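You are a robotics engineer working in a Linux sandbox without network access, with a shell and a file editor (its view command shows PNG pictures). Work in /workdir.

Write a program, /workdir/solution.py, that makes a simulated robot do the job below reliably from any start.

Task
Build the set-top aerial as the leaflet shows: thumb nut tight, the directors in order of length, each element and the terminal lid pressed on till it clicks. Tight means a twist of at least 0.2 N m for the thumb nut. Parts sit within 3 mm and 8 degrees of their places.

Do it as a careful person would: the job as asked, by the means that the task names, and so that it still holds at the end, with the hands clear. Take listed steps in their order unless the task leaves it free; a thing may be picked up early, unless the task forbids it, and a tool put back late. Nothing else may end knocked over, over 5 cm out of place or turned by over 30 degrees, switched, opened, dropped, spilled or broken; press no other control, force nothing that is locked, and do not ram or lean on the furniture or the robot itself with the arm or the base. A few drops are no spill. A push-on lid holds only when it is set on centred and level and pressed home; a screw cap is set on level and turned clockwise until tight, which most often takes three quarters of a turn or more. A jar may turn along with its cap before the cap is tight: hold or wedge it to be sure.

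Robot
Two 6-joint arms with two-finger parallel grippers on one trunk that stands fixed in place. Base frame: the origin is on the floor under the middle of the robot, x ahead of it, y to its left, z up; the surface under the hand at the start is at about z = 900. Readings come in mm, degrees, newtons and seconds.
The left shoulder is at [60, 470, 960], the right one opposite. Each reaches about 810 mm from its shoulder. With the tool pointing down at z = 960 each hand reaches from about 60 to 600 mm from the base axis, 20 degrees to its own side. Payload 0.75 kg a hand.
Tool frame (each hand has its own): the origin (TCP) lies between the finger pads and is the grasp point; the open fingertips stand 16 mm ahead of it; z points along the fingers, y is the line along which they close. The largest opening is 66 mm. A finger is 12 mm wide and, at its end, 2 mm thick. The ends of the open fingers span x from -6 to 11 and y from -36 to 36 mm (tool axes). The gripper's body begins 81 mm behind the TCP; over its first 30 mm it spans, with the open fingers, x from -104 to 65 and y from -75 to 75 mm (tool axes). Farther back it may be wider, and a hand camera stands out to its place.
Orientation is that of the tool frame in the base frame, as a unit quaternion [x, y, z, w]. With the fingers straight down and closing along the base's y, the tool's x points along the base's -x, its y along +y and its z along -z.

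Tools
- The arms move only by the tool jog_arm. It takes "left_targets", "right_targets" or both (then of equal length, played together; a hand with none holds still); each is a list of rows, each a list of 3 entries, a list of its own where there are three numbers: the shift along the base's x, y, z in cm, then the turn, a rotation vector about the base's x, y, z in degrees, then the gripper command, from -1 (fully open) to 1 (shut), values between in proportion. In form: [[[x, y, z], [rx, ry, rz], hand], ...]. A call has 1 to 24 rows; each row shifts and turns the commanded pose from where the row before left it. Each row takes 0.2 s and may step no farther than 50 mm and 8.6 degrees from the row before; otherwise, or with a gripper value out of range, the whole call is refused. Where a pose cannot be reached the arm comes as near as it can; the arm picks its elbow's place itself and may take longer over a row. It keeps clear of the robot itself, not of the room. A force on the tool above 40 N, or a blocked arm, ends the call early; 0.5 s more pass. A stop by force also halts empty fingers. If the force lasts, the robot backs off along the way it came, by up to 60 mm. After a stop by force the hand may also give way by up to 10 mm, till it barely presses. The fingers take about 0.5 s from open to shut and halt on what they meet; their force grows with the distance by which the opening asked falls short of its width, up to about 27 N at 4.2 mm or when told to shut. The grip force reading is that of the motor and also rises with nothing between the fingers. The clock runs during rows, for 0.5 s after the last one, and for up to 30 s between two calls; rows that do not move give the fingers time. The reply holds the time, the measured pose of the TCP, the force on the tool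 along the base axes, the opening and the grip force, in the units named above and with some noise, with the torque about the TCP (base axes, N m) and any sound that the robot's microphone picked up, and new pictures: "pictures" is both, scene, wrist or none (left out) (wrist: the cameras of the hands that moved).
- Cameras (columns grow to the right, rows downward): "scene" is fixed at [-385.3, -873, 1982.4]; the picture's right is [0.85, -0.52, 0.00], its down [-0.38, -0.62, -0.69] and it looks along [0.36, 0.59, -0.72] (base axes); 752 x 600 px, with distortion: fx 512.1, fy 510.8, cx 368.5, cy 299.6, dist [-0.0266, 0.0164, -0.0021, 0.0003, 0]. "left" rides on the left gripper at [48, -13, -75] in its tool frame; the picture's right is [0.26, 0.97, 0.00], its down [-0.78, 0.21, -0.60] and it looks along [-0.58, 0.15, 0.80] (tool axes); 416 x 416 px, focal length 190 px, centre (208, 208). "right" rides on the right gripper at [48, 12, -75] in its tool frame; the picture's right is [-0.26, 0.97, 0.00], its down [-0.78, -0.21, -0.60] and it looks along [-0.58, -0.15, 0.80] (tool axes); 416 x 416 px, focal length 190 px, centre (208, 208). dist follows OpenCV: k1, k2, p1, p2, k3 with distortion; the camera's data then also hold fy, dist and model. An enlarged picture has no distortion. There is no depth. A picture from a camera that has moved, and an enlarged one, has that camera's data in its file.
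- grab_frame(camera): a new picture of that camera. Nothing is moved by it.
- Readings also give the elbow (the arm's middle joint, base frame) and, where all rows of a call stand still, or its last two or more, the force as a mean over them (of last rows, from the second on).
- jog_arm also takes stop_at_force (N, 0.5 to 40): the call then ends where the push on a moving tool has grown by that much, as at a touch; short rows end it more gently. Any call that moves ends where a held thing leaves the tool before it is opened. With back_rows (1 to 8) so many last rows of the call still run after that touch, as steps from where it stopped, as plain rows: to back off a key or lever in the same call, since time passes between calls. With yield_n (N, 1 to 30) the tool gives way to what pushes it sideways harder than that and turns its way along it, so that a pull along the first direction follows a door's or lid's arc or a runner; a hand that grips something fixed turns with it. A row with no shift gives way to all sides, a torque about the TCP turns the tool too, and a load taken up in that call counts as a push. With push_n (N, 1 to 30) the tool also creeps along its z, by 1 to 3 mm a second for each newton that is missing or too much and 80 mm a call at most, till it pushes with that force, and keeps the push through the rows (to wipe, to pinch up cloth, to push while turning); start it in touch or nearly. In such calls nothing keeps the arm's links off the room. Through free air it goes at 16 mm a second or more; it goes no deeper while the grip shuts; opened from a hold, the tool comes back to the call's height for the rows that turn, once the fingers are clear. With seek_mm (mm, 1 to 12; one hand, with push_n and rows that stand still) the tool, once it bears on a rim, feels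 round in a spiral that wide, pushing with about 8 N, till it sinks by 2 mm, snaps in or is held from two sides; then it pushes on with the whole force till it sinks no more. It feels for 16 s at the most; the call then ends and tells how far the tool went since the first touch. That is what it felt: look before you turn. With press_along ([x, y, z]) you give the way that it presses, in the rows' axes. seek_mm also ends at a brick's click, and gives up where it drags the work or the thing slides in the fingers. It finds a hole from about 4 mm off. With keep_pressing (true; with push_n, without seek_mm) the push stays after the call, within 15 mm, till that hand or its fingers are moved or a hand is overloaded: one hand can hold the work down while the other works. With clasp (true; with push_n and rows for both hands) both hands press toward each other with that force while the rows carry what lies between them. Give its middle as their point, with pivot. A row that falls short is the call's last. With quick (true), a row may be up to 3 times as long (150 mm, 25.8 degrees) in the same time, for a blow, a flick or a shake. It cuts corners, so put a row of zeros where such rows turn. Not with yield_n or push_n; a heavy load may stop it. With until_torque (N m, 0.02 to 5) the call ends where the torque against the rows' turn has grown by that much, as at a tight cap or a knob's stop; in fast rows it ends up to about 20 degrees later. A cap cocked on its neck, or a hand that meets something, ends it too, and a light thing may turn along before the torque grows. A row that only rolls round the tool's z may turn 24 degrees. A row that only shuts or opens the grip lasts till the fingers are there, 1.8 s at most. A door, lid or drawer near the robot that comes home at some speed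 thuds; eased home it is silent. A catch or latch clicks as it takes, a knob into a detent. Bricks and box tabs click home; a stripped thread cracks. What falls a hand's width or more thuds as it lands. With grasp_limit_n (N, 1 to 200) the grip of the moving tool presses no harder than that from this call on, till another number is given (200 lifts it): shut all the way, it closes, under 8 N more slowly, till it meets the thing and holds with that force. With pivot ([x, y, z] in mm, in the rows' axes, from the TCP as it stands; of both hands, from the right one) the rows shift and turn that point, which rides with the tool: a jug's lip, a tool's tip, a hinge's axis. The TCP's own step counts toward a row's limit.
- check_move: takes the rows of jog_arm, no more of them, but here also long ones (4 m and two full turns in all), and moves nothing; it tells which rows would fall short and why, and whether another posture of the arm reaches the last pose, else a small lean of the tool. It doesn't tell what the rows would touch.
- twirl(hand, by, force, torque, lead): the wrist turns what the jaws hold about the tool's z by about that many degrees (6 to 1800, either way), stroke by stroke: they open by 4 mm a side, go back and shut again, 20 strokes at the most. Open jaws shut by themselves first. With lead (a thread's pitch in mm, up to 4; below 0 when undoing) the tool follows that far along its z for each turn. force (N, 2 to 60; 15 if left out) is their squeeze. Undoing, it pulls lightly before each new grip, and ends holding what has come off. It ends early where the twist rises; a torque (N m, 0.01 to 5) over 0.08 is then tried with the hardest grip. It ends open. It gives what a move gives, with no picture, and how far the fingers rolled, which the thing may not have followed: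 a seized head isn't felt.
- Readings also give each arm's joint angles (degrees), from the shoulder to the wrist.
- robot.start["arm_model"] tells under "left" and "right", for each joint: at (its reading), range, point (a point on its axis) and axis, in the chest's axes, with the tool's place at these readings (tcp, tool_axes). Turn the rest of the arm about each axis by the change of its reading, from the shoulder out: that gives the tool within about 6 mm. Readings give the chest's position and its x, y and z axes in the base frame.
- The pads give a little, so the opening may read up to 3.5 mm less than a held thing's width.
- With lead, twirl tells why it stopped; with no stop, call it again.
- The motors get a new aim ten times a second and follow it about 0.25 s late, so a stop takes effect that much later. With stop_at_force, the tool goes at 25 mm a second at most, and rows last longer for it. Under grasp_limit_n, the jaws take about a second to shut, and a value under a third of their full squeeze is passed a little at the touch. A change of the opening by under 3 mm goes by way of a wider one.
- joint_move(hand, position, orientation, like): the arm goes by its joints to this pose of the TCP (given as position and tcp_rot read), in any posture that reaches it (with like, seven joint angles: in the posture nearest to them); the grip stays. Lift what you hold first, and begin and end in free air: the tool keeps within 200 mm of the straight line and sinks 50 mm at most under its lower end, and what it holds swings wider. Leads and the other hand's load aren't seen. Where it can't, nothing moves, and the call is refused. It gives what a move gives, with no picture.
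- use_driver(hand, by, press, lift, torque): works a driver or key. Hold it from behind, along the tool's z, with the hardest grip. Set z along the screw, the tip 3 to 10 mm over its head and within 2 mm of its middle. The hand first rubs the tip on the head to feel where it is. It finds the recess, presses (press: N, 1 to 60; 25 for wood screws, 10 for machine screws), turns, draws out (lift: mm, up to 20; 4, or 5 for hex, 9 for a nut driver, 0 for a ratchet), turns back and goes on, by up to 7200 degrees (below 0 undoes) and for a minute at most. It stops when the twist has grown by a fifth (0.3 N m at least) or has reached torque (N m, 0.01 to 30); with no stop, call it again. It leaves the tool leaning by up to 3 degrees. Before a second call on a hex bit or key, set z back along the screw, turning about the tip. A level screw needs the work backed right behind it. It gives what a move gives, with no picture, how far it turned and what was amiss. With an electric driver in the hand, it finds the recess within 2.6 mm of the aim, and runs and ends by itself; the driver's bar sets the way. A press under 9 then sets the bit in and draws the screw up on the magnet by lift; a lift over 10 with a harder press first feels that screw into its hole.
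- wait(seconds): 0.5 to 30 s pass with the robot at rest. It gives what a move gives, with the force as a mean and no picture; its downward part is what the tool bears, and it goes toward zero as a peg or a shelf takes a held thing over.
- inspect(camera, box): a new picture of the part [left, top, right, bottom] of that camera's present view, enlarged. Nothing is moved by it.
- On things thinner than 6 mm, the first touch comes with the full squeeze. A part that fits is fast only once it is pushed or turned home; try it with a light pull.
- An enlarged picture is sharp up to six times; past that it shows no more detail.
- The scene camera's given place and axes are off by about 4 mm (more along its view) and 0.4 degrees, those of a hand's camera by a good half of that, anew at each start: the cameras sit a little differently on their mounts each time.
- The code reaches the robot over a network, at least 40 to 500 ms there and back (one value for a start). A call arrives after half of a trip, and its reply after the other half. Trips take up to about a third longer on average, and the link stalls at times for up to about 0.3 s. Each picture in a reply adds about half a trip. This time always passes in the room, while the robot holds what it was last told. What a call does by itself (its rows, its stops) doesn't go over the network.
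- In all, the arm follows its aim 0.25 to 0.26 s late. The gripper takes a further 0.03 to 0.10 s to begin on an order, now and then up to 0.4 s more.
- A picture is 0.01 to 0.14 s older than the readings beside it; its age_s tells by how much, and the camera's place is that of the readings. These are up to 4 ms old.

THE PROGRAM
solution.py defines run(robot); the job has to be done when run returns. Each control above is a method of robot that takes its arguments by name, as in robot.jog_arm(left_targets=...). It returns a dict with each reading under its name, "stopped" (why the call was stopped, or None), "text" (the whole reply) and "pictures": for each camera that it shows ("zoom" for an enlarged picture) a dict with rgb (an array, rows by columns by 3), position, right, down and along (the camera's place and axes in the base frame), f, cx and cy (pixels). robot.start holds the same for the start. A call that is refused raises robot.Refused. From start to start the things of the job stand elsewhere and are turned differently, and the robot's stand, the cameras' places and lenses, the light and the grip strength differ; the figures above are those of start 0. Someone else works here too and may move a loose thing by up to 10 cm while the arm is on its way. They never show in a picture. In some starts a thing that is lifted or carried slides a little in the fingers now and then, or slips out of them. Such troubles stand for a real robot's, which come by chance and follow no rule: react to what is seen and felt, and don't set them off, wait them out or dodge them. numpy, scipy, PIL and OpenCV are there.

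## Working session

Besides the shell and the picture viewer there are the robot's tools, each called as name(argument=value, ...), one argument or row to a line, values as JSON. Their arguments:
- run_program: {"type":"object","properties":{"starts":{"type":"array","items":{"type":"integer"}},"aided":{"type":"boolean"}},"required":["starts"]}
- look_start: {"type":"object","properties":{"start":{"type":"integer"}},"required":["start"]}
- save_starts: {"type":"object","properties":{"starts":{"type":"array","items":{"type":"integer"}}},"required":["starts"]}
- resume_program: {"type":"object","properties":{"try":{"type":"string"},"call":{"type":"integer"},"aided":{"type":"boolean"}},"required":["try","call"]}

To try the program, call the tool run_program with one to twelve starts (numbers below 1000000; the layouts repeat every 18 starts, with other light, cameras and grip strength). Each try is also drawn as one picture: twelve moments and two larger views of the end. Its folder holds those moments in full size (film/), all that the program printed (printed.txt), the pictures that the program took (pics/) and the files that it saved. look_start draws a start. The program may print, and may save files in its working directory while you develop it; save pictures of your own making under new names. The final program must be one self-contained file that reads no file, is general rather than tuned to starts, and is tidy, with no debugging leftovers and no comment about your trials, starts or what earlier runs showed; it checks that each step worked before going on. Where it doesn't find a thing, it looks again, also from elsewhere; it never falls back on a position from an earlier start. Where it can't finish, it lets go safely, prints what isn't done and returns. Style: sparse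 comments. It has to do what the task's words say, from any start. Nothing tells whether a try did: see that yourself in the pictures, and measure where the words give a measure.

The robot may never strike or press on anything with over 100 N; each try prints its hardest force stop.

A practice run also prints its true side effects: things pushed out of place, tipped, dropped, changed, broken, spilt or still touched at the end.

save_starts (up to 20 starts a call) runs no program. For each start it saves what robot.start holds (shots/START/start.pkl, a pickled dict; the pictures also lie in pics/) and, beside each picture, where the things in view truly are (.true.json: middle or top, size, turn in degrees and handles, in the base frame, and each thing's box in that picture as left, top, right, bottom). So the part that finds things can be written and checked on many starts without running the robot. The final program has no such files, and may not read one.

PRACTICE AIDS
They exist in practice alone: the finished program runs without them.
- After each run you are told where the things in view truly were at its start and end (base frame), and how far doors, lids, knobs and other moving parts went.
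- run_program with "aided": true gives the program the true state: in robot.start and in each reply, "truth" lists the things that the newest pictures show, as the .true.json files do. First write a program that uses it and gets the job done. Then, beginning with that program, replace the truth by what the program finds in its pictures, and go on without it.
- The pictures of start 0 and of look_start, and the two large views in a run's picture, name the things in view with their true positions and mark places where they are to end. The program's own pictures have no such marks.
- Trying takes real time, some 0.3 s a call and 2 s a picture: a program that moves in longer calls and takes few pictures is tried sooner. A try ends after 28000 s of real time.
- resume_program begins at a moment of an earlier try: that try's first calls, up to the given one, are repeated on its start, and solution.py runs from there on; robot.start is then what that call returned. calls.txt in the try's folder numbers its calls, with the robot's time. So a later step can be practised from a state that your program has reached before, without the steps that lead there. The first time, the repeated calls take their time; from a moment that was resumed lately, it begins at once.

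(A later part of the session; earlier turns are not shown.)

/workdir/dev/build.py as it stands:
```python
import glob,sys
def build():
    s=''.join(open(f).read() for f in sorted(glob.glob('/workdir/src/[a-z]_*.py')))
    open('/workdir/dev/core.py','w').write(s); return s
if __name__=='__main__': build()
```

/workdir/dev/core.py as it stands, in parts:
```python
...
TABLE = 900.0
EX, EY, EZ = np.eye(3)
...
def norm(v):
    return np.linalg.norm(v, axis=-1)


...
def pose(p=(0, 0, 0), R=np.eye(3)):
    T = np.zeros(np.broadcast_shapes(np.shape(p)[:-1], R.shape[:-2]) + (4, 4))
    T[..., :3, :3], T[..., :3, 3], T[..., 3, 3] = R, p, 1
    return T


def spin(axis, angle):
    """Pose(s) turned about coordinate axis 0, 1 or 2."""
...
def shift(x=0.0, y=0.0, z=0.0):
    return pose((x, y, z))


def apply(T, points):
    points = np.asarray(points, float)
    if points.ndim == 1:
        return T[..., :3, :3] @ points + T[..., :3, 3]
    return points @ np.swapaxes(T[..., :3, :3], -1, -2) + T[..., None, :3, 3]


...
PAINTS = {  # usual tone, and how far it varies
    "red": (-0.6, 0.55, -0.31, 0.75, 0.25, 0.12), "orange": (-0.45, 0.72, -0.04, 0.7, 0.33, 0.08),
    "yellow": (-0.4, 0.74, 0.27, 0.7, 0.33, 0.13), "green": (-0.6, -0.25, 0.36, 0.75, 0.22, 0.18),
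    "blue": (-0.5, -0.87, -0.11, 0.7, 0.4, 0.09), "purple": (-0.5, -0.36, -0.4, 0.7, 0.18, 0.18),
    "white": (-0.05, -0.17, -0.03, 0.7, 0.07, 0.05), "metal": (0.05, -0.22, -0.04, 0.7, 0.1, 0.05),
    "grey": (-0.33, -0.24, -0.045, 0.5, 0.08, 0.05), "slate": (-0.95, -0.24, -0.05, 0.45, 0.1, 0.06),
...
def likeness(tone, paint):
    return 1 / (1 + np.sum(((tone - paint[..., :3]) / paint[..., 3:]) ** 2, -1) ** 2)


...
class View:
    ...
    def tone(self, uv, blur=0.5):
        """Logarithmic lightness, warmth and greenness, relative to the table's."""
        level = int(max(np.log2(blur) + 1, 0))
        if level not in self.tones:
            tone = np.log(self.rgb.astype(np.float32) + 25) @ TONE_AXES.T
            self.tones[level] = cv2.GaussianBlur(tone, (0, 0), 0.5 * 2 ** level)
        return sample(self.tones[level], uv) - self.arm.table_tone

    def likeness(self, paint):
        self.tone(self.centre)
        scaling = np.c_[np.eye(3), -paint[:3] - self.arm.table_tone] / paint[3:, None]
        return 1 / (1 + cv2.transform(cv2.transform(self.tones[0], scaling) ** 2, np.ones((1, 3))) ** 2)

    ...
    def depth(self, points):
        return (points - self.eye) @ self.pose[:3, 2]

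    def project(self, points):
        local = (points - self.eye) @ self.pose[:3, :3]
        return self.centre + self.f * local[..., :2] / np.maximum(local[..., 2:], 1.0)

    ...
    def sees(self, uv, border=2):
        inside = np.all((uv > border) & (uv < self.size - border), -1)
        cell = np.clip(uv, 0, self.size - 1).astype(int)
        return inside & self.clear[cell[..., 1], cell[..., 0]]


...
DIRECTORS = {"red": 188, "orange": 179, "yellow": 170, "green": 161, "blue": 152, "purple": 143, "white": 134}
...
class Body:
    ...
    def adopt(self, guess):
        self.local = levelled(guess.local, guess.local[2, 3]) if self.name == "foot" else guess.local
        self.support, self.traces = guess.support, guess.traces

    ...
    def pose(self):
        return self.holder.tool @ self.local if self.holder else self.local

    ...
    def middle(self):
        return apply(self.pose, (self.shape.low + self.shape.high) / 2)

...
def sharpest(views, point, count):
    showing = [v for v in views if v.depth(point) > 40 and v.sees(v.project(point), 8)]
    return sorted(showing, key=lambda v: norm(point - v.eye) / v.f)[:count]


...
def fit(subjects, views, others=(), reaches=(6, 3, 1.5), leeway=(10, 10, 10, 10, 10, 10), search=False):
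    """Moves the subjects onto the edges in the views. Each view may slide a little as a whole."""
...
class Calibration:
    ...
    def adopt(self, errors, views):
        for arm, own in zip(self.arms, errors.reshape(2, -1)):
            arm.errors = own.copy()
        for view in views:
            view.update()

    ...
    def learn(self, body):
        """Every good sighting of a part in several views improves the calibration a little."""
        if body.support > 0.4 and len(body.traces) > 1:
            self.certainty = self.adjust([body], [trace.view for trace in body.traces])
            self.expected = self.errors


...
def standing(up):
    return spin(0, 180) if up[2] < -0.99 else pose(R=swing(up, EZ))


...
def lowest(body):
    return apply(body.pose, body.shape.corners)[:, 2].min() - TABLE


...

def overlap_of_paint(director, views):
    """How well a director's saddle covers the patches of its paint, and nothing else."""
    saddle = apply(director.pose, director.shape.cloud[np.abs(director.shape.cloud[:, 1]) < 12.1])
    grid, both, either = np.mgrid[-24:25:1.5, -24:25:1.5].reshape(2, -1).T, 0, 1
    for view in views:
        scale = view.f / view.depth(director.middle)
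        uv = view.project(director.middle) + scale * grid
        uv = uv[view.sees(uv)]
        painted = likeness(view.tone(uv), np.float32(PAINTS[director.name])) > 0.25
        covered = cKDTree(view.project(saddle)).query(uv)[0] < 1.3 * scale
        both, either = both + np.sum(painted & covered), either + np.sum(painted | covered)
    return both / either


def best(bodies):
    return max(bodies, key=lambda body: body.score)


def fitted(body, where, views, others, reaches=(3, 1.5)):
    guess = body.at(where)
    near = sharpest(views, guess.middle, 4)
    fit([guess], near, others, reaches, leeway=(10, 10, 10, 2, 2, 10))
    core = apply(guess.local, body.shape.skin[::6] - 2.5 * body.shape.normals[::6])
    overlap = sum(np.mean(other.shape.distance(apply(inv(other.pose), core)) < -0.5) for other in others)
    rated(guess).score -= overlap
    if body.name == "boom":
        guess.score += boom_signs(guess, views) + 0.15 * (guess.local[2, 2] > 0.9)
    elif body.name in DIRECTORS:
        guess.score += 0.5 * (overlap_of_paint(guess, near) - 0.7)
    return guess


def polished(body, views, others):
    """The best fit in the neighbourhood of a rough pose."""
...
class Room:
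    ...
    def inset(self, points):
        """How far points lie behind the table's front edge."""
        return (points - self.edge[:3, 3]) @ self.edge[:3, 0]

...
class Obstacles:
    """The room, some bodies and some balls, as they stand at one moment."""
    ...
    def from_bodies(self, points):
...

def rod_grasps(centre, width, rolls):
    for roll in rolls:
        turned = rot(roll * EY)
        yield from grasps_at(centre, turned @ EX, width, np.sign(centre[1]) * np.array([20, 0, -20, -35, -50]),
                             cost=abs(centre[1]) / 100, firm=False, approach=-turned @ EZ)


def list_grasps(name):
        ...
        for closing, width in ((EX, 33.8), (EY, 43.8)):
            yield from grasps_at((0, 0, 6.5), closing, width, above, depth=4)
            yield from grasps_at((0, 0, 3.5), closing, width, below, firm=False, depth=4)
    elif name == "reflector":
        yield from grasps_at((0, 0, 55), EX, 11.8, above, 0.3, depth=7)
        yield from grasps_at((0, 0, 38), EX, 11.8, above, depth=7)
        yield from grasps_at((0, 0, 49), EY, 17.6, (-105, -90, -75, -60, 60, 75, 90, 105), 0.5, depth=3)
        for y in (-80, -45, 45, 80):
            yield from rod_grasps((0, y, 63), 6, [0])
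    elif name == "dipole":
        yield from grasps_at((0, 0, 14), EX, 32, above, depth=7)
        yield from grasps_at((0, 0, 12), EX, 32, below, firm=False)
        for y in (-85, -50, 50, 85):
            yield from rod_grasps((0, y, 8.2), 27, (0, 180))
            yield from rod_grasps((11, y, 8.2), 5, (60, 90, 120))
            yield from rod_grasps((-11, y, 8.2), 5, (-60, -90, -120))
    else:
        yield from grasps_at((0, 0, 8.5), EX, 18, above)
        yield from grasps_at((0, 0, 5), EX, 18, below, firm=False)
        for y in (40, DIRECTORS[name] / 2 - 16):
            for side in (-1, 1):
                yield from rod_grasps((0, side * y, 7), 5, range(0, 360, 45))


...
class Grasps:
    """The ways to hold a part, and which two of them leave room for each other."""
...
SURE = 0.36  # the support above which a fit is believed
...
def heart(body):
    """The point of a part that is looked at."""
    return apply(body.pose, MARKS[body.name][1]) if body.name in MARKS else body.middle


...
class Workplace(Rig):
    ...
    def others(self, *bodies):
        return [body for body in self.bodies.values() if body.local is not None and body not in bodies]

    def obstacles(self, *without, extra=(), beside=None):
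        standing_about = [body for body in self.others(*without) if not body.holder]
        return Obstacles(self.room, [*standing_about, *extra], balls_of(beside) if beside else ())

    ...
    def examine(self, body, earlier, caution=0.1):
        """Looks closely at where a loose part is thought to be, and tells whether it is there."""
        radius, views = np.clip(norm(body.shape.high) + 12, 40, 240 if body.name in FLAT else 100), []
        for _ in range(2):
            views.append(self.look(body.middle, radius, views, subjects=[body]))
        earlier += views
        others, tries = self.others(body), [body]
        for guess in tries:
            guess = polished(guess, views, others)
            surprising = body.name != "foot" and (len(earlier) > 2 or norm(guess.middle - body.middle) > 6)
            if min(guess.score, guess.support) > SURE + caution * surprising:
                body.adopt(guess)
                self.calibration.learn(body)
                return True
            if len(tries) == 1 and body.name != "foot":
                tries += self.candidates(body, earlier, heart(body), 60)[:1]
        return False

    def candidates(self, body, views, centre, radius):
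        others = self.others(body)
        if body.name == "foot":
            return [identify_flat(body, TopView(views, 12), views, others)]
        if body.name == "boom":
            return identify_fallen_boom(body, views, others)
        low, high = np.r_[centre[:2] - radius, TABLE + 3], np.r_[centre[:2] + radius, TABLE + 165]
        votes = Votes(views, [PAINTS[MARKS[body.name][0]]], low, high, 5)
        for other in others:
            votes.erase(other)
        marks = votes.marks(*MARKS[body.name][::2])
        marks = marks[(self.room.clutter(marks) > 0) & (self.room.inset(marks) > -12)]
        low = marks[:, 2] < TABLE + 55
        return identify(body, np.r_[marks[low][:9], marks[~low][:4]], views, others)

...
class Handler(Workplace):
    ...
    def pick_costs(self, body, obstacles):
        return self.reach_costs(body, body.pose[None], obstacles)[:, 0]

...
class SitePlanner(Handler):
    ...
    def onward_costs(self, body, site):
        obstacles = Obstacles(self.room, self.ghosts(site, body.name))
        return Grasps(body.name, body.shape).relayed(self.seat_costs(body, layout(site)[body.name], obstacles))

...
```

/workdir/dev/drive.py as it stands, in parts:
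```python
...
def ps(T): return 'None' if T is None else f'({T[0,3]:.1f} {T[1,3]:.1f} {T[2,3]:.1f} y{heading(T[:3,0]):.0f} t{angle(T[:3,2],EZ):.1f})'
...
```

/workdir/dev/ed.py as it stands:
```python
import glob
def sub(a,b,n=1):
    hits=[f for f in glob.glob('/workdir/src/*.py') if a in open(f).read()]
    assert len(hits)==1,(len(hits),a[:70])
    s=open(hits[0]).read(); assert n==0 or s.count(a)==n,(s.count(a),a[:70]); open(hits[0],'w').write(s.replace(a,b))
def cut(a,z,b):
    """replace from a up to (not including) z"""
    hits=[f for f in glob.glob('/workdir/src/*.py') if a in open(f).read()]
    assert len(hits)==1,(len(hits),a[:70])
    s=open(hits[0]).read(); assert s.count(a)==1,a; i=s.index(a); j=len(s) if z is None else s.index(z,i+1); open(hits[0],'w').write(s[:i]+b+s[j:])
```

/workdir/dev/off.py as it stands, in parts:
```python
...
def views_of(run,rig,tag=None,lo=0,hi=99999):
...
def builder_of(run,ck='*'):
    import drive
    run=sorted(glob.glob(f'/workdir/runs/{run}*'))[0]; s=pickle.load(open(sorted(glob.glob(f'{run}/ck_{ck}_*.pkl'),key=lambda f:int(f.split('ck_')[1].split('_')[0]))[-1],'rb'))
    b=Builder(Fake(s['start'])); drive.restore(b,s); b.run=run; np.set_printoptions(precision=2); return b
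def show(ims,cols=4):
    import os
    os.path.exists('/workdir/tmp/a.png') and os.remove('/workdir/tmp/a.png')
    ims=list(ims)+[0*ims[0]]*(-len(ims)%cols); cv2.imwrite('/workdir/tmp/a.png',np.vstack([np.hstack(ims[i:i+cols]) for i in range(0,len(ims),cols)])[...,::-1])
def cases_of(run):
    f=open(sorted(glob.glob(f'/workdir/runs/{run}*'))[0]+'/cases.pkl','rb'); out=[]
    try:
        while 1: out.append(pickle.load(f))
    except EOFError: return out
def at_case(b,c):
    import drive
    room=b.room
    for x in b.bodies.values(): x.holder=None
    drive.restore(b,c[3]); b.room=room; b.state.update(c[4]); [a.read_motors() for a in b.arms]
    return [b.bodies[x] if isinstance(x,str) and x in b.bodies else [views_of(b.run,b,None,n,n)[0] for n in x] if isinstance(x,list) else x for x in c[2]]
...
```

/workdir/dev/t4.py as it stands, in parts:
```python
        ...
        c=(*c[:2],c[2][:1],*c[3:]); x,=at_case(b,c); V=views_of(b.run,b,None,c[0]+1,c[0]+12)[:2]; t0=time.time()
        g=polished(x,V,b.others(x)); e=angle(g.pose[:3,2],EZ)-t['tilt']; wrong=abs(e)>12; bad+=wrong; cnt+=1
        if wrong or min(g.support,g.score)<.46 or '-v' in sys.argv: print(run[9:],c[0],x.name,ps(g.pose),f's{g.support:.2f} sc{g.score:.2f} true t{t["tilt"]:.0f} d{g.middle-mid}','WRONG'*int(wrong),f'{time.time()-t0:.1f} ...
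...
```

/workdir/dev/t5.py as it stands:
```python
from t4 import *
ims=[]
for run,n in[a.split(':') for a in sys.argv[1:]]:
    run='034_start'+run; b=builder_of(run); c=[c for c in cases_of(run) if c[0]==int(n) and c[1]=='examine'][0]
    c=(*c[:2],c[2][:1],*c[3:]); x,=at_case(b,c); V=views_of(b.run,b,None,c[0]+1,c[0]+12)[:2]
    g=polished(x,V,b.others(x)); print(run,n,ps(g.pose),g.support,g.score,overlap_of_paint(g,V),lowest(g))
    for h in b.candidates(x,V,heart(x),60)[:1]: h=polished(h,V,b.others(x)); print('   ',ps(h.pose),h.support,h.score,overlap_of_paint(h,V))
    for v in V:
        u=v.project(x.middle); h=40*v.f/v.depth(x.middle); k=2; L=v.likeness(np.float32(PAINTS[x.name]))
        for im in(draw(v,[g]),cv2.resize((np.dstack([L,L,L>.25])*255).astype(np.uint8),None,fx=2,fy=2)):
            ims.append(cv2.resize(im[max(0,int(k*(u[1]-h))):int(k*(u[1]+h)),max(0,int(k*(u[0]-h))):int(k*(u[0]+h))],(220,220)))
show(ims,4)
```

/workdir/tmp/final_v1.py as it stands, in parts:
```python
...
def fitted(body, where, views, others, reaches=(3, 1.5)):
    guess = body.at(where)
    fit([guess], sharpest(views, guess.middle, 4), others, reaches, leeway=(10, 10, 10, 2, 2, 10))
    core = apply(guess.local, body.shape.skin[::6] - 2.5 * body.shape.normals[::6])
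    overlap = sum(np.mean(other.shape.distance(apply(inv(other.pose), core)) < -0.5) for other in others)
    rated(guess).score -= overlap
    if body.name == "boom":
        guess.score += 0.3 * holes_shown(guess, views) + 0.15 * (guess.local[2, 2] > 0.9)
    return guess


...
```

View /workdir/tmp/a.png

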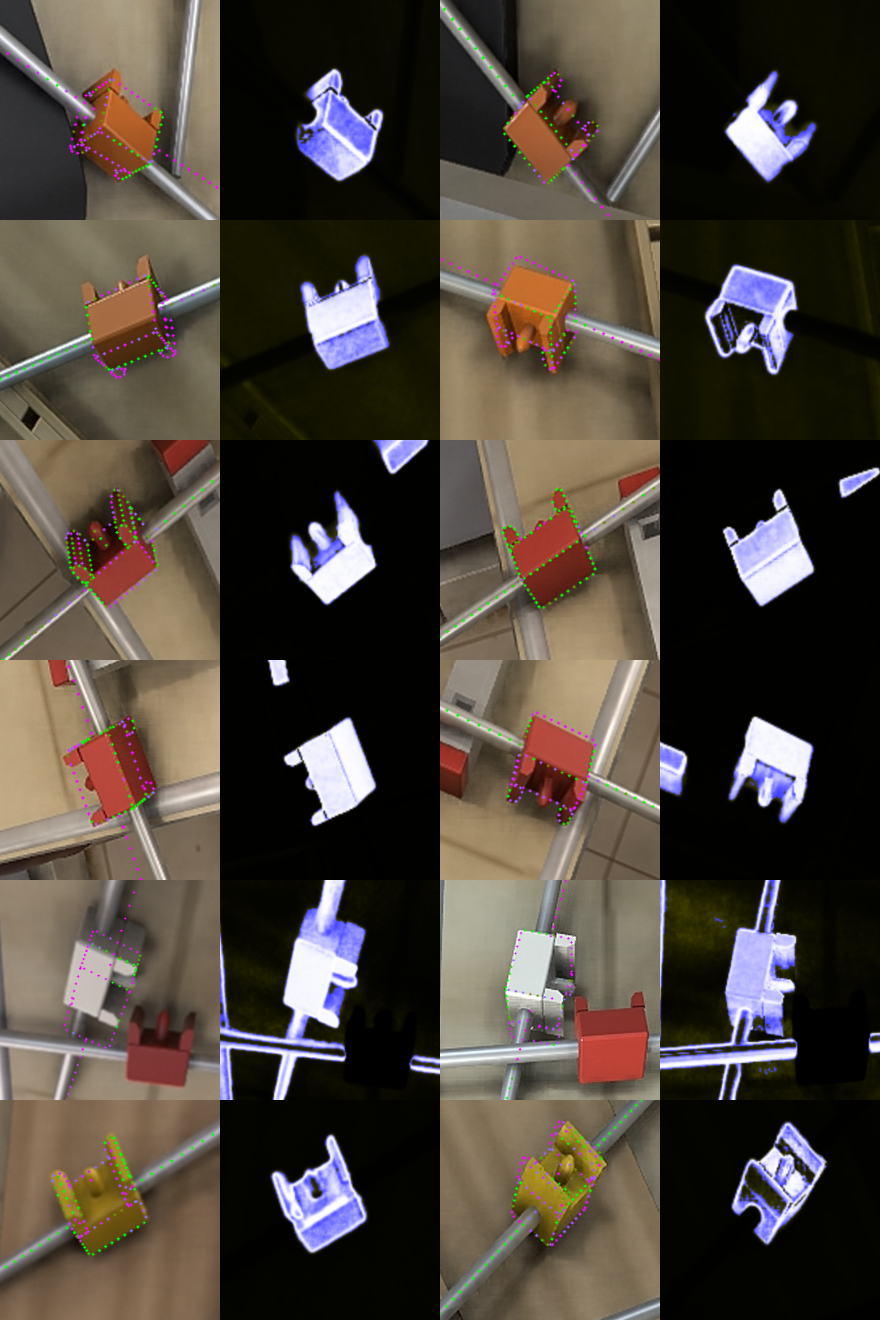

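```bash
cd /workdir/dev; grep -n "lowest(" ../src/*.py; python - <<'E'
from ed import *
cut('def overlap_of_paint','def best(','''def stray_paint(director, views):
    """The share of a director's paint round it in the views that its shape leaves unexplained."""
    cloud, grid = apply(director.pose, director.shape.cloud), np.mgrid[-22:23:1.5, -22:23:1.5].reshape(2, -1).T
    stray = [0]
    for view in views:
        scale = view.f / view.depth(director.middle)
        uv = view.project(director.middle) + scale * grid
        uv = uv[view.sees(uv) & (likeness(view.tone(uv), np.float32(PAINTS[director.name])) > 0.4)]
        stray += list(cKDTree(view.project(cloud)).query(uv)[0] > np.hypot(2.8 * scale, 2))
    return np.mean(stray)


''')
sub('guess.score += 0.5 * (overlap_of_paint(guess, near) - 0.7)','guess.score += max(0.15 - 2 * stray_paint(guess, near), 0)')
sub('''    return apply(body.pose, body.shape.corners)[:, 2].min() - TABLE
''','''    """A body's height over the table; an end that dips below counts little, as it may hang over the edge."""
    cloud = apply(body.pose, np.r_[body.shape.corners, body.shape.cloud[::5]]) - np.r_[body.middle[:2], TABLE]
    return np.maximum(cloud[:, 2], cloud[:, 2] / (1 + (norm(cloud[:, :2]) / 50) ** 4)).min()
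''')
E
python build.py; sed -i 's/overlap_of_paint/stray_paint/g' t5.py;  export NB=1 OMP_NUM_THREADS=1; python t5.py 201:849 202:851 209:264 209:217 215:607 215:835 202:923 202:778 209:1036
```

```text
../src/h_find.py:193:def lowest(body):
../src/h_find.py:221:    return [where for where in poses if lowest(body.at(where)) > -8]
../src/h_find.py:226:    height, upright = lowest(guess), guess.local[2, 2]
034_start201 849 (495.3 -10.5 908.6 y125 t0.4) 0.39375716530266414 0.5891417806872795 0.01730769230769231 -0.3641578106938054
    (493.1 -7.3 911.5 y89 t80.3) 0.5939763195104195 0.7439763195104195 0.0
034_start202 851 (366.6 266.7 917.0 y50 t3.1) 0.22208910577811847 0.42100102287656405 0.015544041450777202 7.913874059261502
    (365.3 261.6 919.4 y-176 t83.7) 0.706037270803312 0.856037270803312 0.0
034_start209 264 (292.8 212.8 910.7 y-166 t91.5) 0.6623161250264753 0.8123161250264753 0.0 -1.5693630390818738
    (292.8 212.8 910.6 y-170 t90.6) 0.6598821566257627 0.8098821566257627 0.0
034_start209 217 (292.7 211.8 910.5 y-142 t97.0) 0.5837409682139404 0.7175130136878255 0.0 -2.5409318175371625
    (292.6 207.3 907.1 y-91 t1.1) 0.30878921276187293 0.47934216582515937 0.019197207678883072
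034_start215 607 (271.4 248.3 909.8 y169 t3.5) 0.31138438006493663 0.3913843800649366 0.11657303370786516 0.698219143687993
    (277.9 252.9 908.9 y-86 t88.7) 0.5350203213256856 0.6676792808632578 0.008670520231213872
034_start215 835 (509.5 202.8 924.3 y120 t170.6) 0.5369820213075356 0.6869820213075356 0.0 2.8424393542899224
    (509.9 202.1 924.3 y-61 t165.3) 0.6443179640030857 0.7902279844529835 0.002044989775051125
034_start202 923 (349.3 305.3 918.2 y169 t90.8) 0.6897777065471443 0.8397777065471443 0.0 3.7547808966361345
    (349.5 305.5 917.7 y158 t89.3) 0.7425763158181762 0.8925763158181762 0.0
034_start202 778 (458.8 221.2 919.1 y105 t82.8) 0.6824866187652521 0.8324866187652521 0.0 5.147410132145183
    (458.8 221.1 919.2 y-68 t84.4) 0.6932726096505891 0.8432726096505891 0.0
034_start209 1036 (483.4 546.5 908.5 y135 t90.4) 0.6622376257583619 0.8122376257583619 0.0 -0.7031729345567813
    (483.5 546.5 908.3 y-122 t88.8) 0.6333240782961291 0.7833240782961292 0.0
```

```bash
cd /workdir/dev; python - <<'E'
from ed import *
cut('def stray_paint','def best(','')
sub('''    elif body.name in DIRECTORS:
        guess.score += max(0.15 - 2 * stray_paint(guess, near), 0)
''','')
sub('''    near = sharpest(views, guess.middle, 4)
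    fit([guess], near, others,''','''    fit([guess], sharpest(views, guess.middle, 4), others,''')
cut('''        others, tries = self.others(body), [body]''','''    def candidates''','''        guess = self.recognised(body, views, earlier)
        surprising = body.name != "foot" and (len(earlier) > 2 or norm(guess.middle - body.middle) > 6)
        if min(guess.score, guess.support) < SURE + caution * surprising:
            return False
        body.adopt(guess)
        self.calibration.learn(body)
        return True

    def recognised(self, body, views, earlier):
        """A part's best fit in close views; unless it plainly stands flat, it is also searched for afresh."""
        tries = [polished(body, views, self.others(body))]
        if body.name != "foot" and (tries[0].score < 0.62 or tries[0].local[2, 2] < 0.997):
            tries += [polished(other, views, self.others(body))
                      for other in self.candidates(body, earlier, heart(body), 60)[:1]]
        return best(tries)

''')
E
python build.py; sed -i 's/g=polished(x,V,b.others(x)); e=/g=b.recognised(x,V,V); e=/' t4.py;  export NB=1 OMP_NUM_THREADS=1;  (python t4.py '034*' 0/2 20 200 > ../tmp/o0 &  python t4.py '034*' 1/2 20 200 > ../tmp/o1; wait); cat ../tmp/o0 ../tmp/o1 | sort; (python t4.py '034*' 0/4 0 20 > ../tmp/o0 &  python t4.py '034*' 1/4 0 20 > ../tmp/o1; wait); cat ../tmp/o0 ../tmp/o1 | sort
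```

```text
0 wrong of 22
0 wrong of 22
0 wrong of 41
0 wrong of 41
```

```bash
cd /workdir/dev; cat > t6.py <<'E'
from t4 import *
ims=[]
for run,n in[a.split(':') for a in sys.argv[1:]]:
    run='034_start'+run; b=builder_of(run); c=[c for c in cases_of(run) if c[0]==int(n) and c[1]=='examine'][0]
    c=(*c[:2],c[2][:1],*c[3:]); x,=at_case(b,c); V=views_of(b.run,b,None,c[0]-12,c[0]+8)
    ims+=[v.rgb for v in V[-4:]]
    G=Grasps(x.name,x.shape); site=b.bodies['foot'].pose
    on=b.onward_costs(x,site); print(x.name,ps(x.pose),'onward',np.isfinite(on).sum(1))
    for lab,ob in[('all',b.obstacles(x)),('none',Obstacles(b.room,[])),*[('-'+o.name,b.obstacles(x,o)) for o in b.others(x)]]:
        p=b.pick_costs(x,ob)
        if lab in('all','none') or np.isfinite(p).any(): print('  ',lab,np.isfinite(p).sum(1),np.isfinite(p+on).sum(1))
show(ims,4)
E
NB=1 python t6.py 201:725 206:545
```

```text
orange (487.4 -7.0 911.5 y109 t75.2) onward [360 360]Traceback (most recent call last):
  File "/workdir/dev/t6.py", line 9, in <module>
    for lab,ob in[('all',b.obstacles(x)),('none',Obstacles(b.room,[])),*[('-'+o.name,b.obstacles(x,o)) for o in b.others(x)]]:
                                                 ~~~~~~~~~^^^^^^^^^^^
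  File "/workdir/dev/core.py", line 1377, in __init__
    self.tree = cKDTree(np.concatenate(skins))
                        ~~~~~~~~~~~~~~^^^^^^^
ValueError: need at least one array to concatenate
```

View /workdir/tmp/a.png

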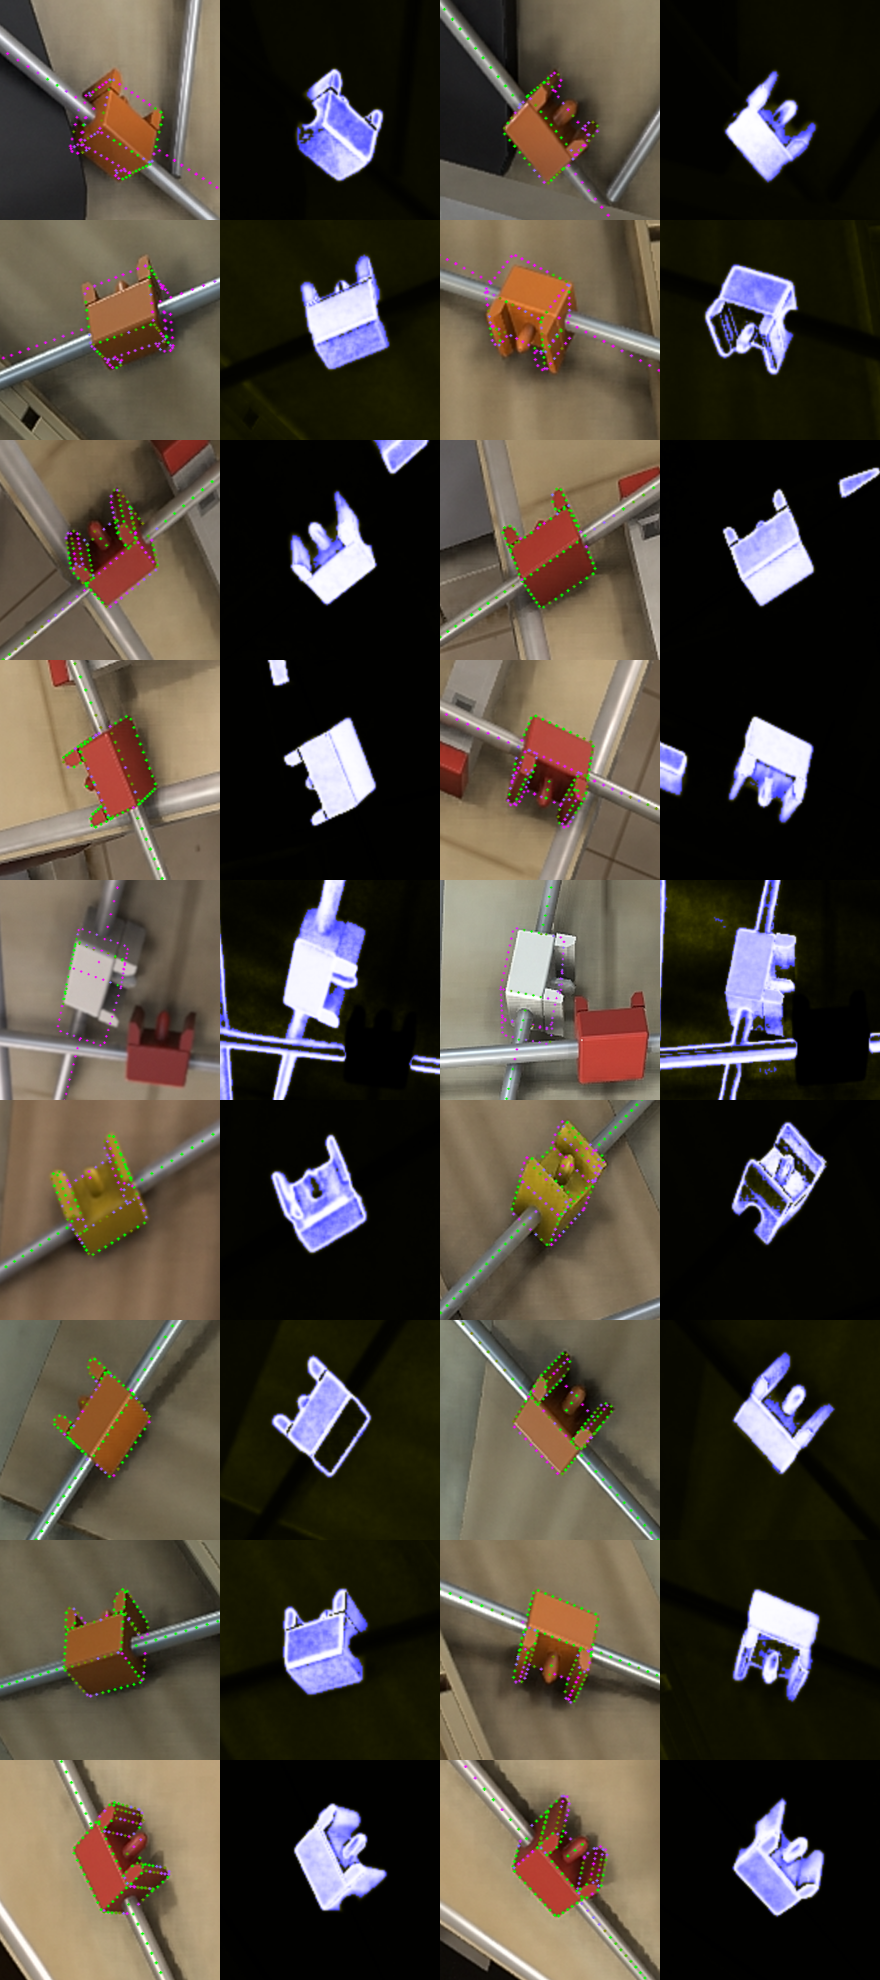

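```bash
cd /workdir/dev; sed -i "s/Obstacles(b.room,\[\])/Obstacles(b.room,[b.bodies['nut']])/" t6.py; rm ../tmp/a.png; NB=1 python t6.py 201:725 206:545; cat ../src/i_room.py
```

```text
orange (487.4 -7.0 911.5 y109 t75.2) onward [360 360]
   all [0 0] [0 0]
   none [1 5] [1 5]
   -foot [1 2] [1 2]
   -boom [0 1] [0 1]
reflector (504.8 -467.8 927.4 y4 t90.1) onward [64 88]
   all [0 0] [0 0]
   none [0 7] [0 7]
   -boom [0 7] [0 7]


# ---------------------------------------------------------------- keeping clear

FINGER_BALLS = np.array([(x, y + radius, z, radius) for xs, y, z, radius in [
    ((-0.5, 3.5, 7.5), 0, 15, 1.2), ((-1.5, 3, 7.7), 0.3, 10.5, 2.1), ((-2.8, 2.5, 7.7), 0.8, 4.5, 3),
    ((-3.5, 7.5), 1.7, -4, 4.4), ((-6.5, 7.5), 3, -16, 6.2), ((-9.5, 9.5), 4.5, -31, 8.5),
    ((-11, 11), 6.3, -48, 11), ((-8, 8), 7, -68, 11)] for x in xs])
PALM_BALLS = np.array([(x, y, -94, 18) for x in (-15, 15) for y in (-62, -33, 33, 62)] + [
    (0, 0, -112, 36), (0, 0, -150, 38), (0, 0, -195, 45), (-45, 0, -120, 33), (-75, 0, -120, 34), (45, 0, -92, 27)])
PLATFORM_FRONT, PLATFORM_TOP = 160.0, 930.0
FAR = 45.0


def hand_balls(opening):
    """Balls (x, y, z, radius) that fill the hand, in the tool frame."""
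    finger = FINGER_BALLS + (0, opening / 2, 0, 0)
    return np.r_[finger, finger * (1, -1, 1, 1), PALM_BALLS]


def placed(T, balls):
    centres = apply(T, balls[:, :3])
    return np.concatenate([centres, np.broadcast_to(balls[:, 3:], centres.shape[:-1] + (1,))], -1)


def arm_balls(arm, q, cargo):
    """The balls that ride with the tool, then those of the arm's links, for joint angles q."""
    elbow, wrist, tool = forward(q, arm.base, arm.side)
    link = np.outer(np.arange(-300, -40, 50), (0, 0, 1, 0)) + (0, 0, 0, 42)
    return np.concatenate([placed(tool, cargo), placed(wrist, link), placed(elbow, link[2:] - (60, 0, 0, 0))], -2)


def cargo_of(arm):
    held = placed(arm.held.local, arm.held.shape.balls) if arm.held else np.zeros((0, 4))
    return np.r_[hand_balls(max(arm.width, arm.opening)), held]


def gaps(balls, others):
    """Each ball's distance to the nearest of the others."""
    centres = balls.reshape(-1, 4)[:, :3]
    nearest = [(cdist(some, others[:, :3]) - others[:, 3]).min(1) for some in batches(centres, 2000)]
    return np.concatenate(nearest).reshape(balls.shape[:-1]) - balls[..., 3]


class Room:
    """The table's front edge, and the distance to everything on the table that is no part of the job."""

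    STEP, HEIGHT = 10, 250

    def __init__(self, ground, edge, bodies, views):
        self.edge, skip = edge, self.STEP // ground.STEP
        grid, taken = ground.grid[::skip, ::skip], ground.covered(edge, bodies, 30)[::skip, ::skip]
        taken = ndimage.binary_fill_holes(ndimage.grey_closing(taken.astype(np.uint8), 6))
        heights = taken * np.minimum(80 + 25 * ndimage.distance_transform_edt(taken), self.HEIGHT)
        for cap in self.bottle_caps(views):
            heights[norm(grid[..., :2] - cap[:2]) < 36] = cap[2] + 15 - TABLE
        self.field = ndimage.distance_transform_edt(np.arange(0, 350, self.STEP) >= heights[..., None], self.STEP) - 3

    def bottle_caps(self, views):
        """A clear bottle shows only as a coloured cap that hangs in the air."""
        low, high = np.r_[WORK_LOW[:2], TABLE + 140], np.r_[620, WORK_HIGH[1], TABLE + self.HEIGHT]
        votes = Votes(views, [PAINTS["warm"], PAINTS["cool"]], low, high, 8)
        sure = (votes.shares.sum(-1) > 0.55) & (votes.witnesses > 2)
        labels, _ = ndimage.label(sure, np.ones((3, 3, 3)))
        return [votes.grid[box][sure[box]].mean(0) for box in ndimage.find_objects(labels) if sure[box].sum() > 30]

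    def inset(self, points):
        """How far points lie behind the table's front edge."""
        return (points - self.edge[:3, 3]) @ self.edge[:3, 0]

    def clutter(self, points):
        cells = np.moveaxis(points - np.r_[WORK_LOW[:2], TABLE], -1, 0) / self.STEP
        platform = np.maximum(points[..., 0] - PLATFORM_FRONT, points[..., 2] - PLATFORM_TOP)
        pole = norm(points[..., :2]) - 80
        return np.minimum.reduce([ndimage.map_coordinates(self.field, cells, order=1, mode="nearest"), platform, pole])


class Obstacles:
    """The room, some bodies and some balls, as they stand at one moment."""

    def __init__(self, room, bodies, balls=()):
        self.room, self.balls = room, balls
        self.solids = [(body.shape, inv(body.pose)) for body in bodies]
        skins = [apply(body.pose, body.shape.cloud) for body in bodies]
        self.owners = np.repeat(np.arange(len(skins)), [len(skin) for skin in skins])
        self.tree = cKDTree(np.concatenate(skins))

    def from_bodies(self, points):
        distance, nearest = self.tree.query(points, distance_upper_bound=2 * FAR, eps=0.05)
        close = np.nonzero(distance < 8)[0]
        owners = self.owners[nearest[close]]
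        for owner in np.unique(owners):
            (shape, back), index = self.solids[owner], close[owners == owner]
            distance[index] = shape.distance(apply(back, points[index]))
        return distance

    def clearance(self, balls, floor=TABLE):
        """Each ball's distance to the nearest obstacle."""
        flat = balls.reshape(-1, 4)
        points = flat[:, :3]
        free = np.minimum.reduce([self.from_bodies(points), self.room.clutter(points) - 6, points[:, 2] - floor])
        free -= flat[:, 3]
        if len(self.balls):
            near = np.all((points > self.balls[:, :3].min(0) - 140) & (points < self.balls[:, :3].max(0) + 140), 1)
            free[near] = np.minimum(free[near], gaps(flat[near], self.balls))
        return np.minimum(free, FAR).reshape(balls.shape[:-1])

    def spare(self, arm, tools, cargo):
        """The clearance of each tool pose beyond a margin that grows with bulk; it is -1 where things touch."""
        spare, reached = np.full(tools.shape[:-2], -99.0), arm.margin(tools) > -4
        if reached.any():
            balls = arm_balls(arm, arm.ik(tools[reached]), cargo)
            clearance, wanted = self.clearance(balls), np.minimum(0.35 * balls[..., 3], 7)
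            short = np.minimum(clearance, 0) + np.clip(clearance / wanted, 0, 1) - 1
            spare[reached] = np.maximum(clearance - wanted, short).min(-1)
        return spare


class Route:
    """Joint angles to pass through, so that the arm and what it holds stay clear on the way to a goal."""

    MARGIN = 22.0
    LEVERS = np.array([1, 1, 0.8, 0.4, 0.4, 0.3])

    def __init__(self, arm, goal, obstacles):
        self.arm, self.obstacles, self.cargo = arm, obstacles, cargo_of(arm)
        self.ends = np.array([arm.q, arm.ik(goal)])
        self.end_balls = arm_balls(arm, self.ends, self.cargo)
        self.end_clearance = obstacles.clearance(self.end_balls)
        self.end_inset = obstacles.room.inset(arm.fk(self.ends)[:, :3, 3]).min()

    def free(self, q, growth):
        balls = arm_balls(self.arm, q, self.cargo)
        away = norm(balls[:, None, :, :3] - self.end_balls[..., :3])
        wanted = np.minimum((0.8 * self.end_clearance - 1.5 + growth * away).min(1), self.MARGIN)
        wanted = np.minimum(wanted, (self.end_clearance - 1 + growth * away).min(1))
        over_table = self.obstacles.room.inset(balls[:, 0, :3]) > min(self.end_inset - 15, 50)
        return np.all(self.obstacles.clearance(balls) >= wanted, 1) & (over_table | (not self.arm.held))

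    def passable(self, a, b, growth):
        rough = arm_balls(self.arm, np.linspace(a, b, 6), self.cargo[::3])
        steps = np.linspace(a, b, 3 + int(norm(np.diff(rough, axis=0)).sum(0).max() / 9))[1:-1]
        return self.free(steps[::6], growth).all() and self.free(steps, growth).all()

    def stations(self, count):
        """Places to pass through: above and behind both ends, and scattered between them."""
        tools = self.arm.fk(self.ends)
        near = [self.arm.ik(shift(z=up) @ tools @ shift(z=-back))
                for up, back in ((30, 0), (70, 0), (120, 0), (170, 0), (0, 40), (0, 90), (60, 60))]
        near += [self.ends - (0, lean, -bend, 0, 0, 0) for lean, bend in ((10, 0), (22, 0), (15, 15), (30, 20))]
        near = np.concatenate(near)
        a, b = near[CHANCE.integers(len(near), size=(2, count))]
        scatter = CHANCE.normal(size=(count, 6)) / self.LEVERS * CHANCE.uniform(0, 5 + count / 30, (count, 1))
        q = np.r_[near, a + (b - a) * np.clip(CHANCE.uniform(-0.7, 1.2, (count, 6)), 0, 1) + scatter]
        return q[np.all((q > JOINT_LOW + 3) & (q < JOINT_HIGH - 3), 1)]

    def find(self):
        if self.passable(*self.ends, 0.15):
            return self.ends[1:]
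        for count, growth in ((60, 0.15), (250, 0.08), (500, 0.03)):
            nodes = self.stations(count)
            nodes = np.r_[self.ends, nodes[self.free(nodes, growth)]]
            lengths = cdist(nodes * self.LEVERS, nodes * self.LEVERS) + 12
            for _ in range(count):
                before = dijkstra(lengths, indices=0, return_predecessors=True)[1]
                chain = [1]
                while chain[0] > 0:
                    chain.insert(0, before[chain[0]])
                if chain[0] < 0:
                    break
                legs = (leg for leg in zip(chain, chain[1:]) if not self.passable(*nodes[list(leg)], growth))
                blocked = next(legs, None)
                if blocked is None:
                    return nodes[chain[1:]]
                lengths[blocked] = lengths[blocked[::-1]] = np.inf
                lengths[list(blocked)] += 3
        raise NoWay(f"no free way for the {self.arm.name} arm")
```

View /workdir/tmp/a.png

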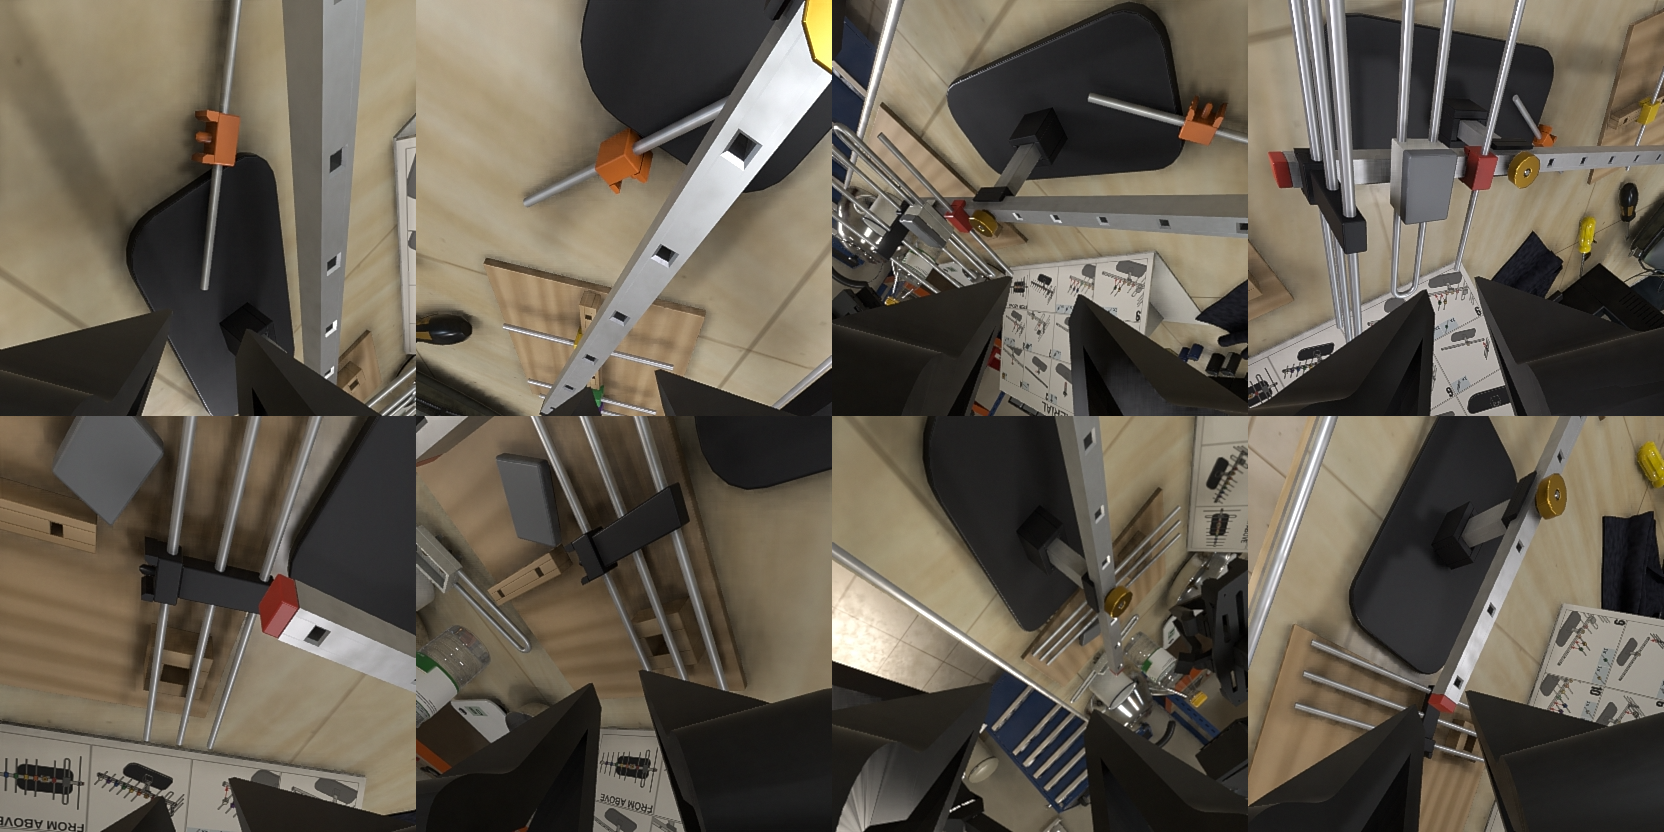

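```bash
cd /workdir/dev; python - <<'E'
from ed import *
sub('''def rod_grasps(centre, width, rolls):''','''def rod_grasps(centre, width, rolls, depth=5.0):''')
sub('''                             cost=abs(centre[1]) / 100, firm=False, approach=-turned @ EZ)''','''                             abs(centre[1]) / 100 + 5 - depth, firm=False, depth=depth, approach=-turned @ EZ)''')
sub('''            yield from rod_grasps((0, y, 63), 6, [0])
''','''            yield from rod_grasps((0, y, 63), 6, [0])
        for y, z in itertools.product((-100, -65, -30, 30, 65, 100), (21.4, 49.2)):
            yield from rod_grasps((0, y, z), 33.8, (90, 270), depth=4)
''')
sub('''        for y in (40, DIRECTORS[name] / 2 - 16):
            for side in (-1, 1):
                yield from rod_grasps((0, side * y, 7), 5, range(0, 360, 45))
''','''        for y, side in itertools.product((40, DIRECTORS[name] / 2 - 16), (-1, 1)):
            yield from rod_grasps((0, side * y, 7), 5, range(0, 360, 45))
            if y > 40:
                yield from rod_grasps((0, side * y, 7), 5, (-115, -90, -65, 65, 90, 115), depth=2.5)
''')
E
python build.py; time NB=1 python t6.py 201:725 206:545; cat > t7.py <<'E'
"""how often a part dropped near the aerial can be picked"""
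from t4 import *
rng=np.random.default_rng(1)
for run in('034_start201','034_start213','034_start206'):
  for name,up,h in(('yellow',EX,9),('yellow',-EZ,7),('reflector',EX,9),('dipole',-EZ,13),('lid',-EZ,5),('nut',-EZ,5)):
    import glob as gl
    ck=sorted(gl.glob(f'/workdir/runs/{run}/ck_*_fit_part_{name}.pkl'))[0].split('ck_')[1].split('_')[0]
    b=builder_of(run,ck); x=b.bodies[name]; on=b.onward_costs(x,b.bodies['foot'].pose); ob=b.obstacles(x); ok=[]
    while len(ok)<25:
        p=apply(b.bodies['boom'].pose,np.array([rng.uniform(-260,260),rng.uniform(-100,100),0])); 
        T=pose((*p[:2],TABLE))@spin(2,rng.uniform(0,360))@standing(up); T[2,3]+=TABLE-apply(T,x.shape.corners)[:,2].min()
        for lift in(0,8,12):
            if ob.from_bodies(apply(shift(z=lift)@T,x.shape.cloud)).min()>-1: break
        else: continue
        if b.room.inset(p)<0: continue
        x.local=shift(z=lift)@T; ok.append(np.isfinite((b.pick_costs(x,ob)+on).min()))
    print(run,name,up,np.mean(ok))
E
NB=1 python t7.py
```

```text
orange (487.4 -7.0 911.5 y109 t75.2) onward [480 480]
   all [2 2] [2 2]
   none [ 9 12] [ 9 12]
   -foot [5 8] [5 8]
   -mast [2 2] [2 2]
   -boom [4 4] [4 4]
   -nut [2 2] [2 2]
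   -reflector [2 2] [2 2]
   -dipole [2 2] [2 2]
   -lid [2 2] [2 2]
   -director board [2 2] [2 2]
   -fittings board [2 2] [2 2]
   -red [2 2] [2 2]
   -yellow [2 2] [2 2]
   -green [2 2] [2 2]
   -blue [2 2] [2 2]
   -purple [2 2] [2 2]
   -white [2 2] [2 2]
reflector (504.8 -467.8 927.4 y4 t90.1) onward [304 328]
   all [ 0 16] [ 0 16]
   none [ 0 46] [ 0 46]
   -foot [ 0 16] [ 0 16]
   -mast [ 0 16] [ 0 16]
   -boom [ 0 42] [ 0 42]
   -nut [ 0 16] [ 0 16]
   -dipole [ 0 16] [ 0 16]
   -lid [ 0 16] [ 0 16]
   -director board [ 0 16] [ 0 16]
   -fittings board [ 0 16] [ 0 16]
   -red [ 0 16] [ 0 16]
   -orange [ 0 16] [ 0 16]
   -yellow [ 0 16] [ 0 16]
   -green [ 0 16] [ 0 16]
   -blue [ 0 16] [ 0 16]
   -purple [ 0 16] [ 0 16]
   -white [ 0 16] [ 0 16]
034_start201 yellow [1. 0. 0.] 0.72
034_start201 yellow [-0. -0. -1.] 0.64
034_start201 reflector [1. 0. 0.] 1.0
034_start201 dipole [-0. -0. -1.] 0.8
034_start201 lid [-0. -0. -1.] 0.44
034_start201 nut [-0. -0. -1.] 0.56
034_start213 yellow [1. 0. 0.] 0.72
034_start213 yellow [-0. -0. -1.] 0.8
034_start213 reflector [1. 0. 0.] 1.0
034_start213 dipole [-0. -0. -1.] 0.84
034_start213 lid [-0. -0. -1.] 0.56
034_start213 nut [-0. -0. -1.] 0.76
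034_start206 yellow [1. 0. 0.] 0.76
034_start206 yellow [-0. -0. -1.] 0.56
034_start206 reflector [1. 0. 0.] 0.84
034_start206 dipole [-0. -0. -1.] 0.8
034_start206 lid [-0. -0. -1.] 0.44
034_start206 nut [-0. -0. -1.] 0.36
real	0m7.901s
user	0m8.470s
sys	0m0.118s
```

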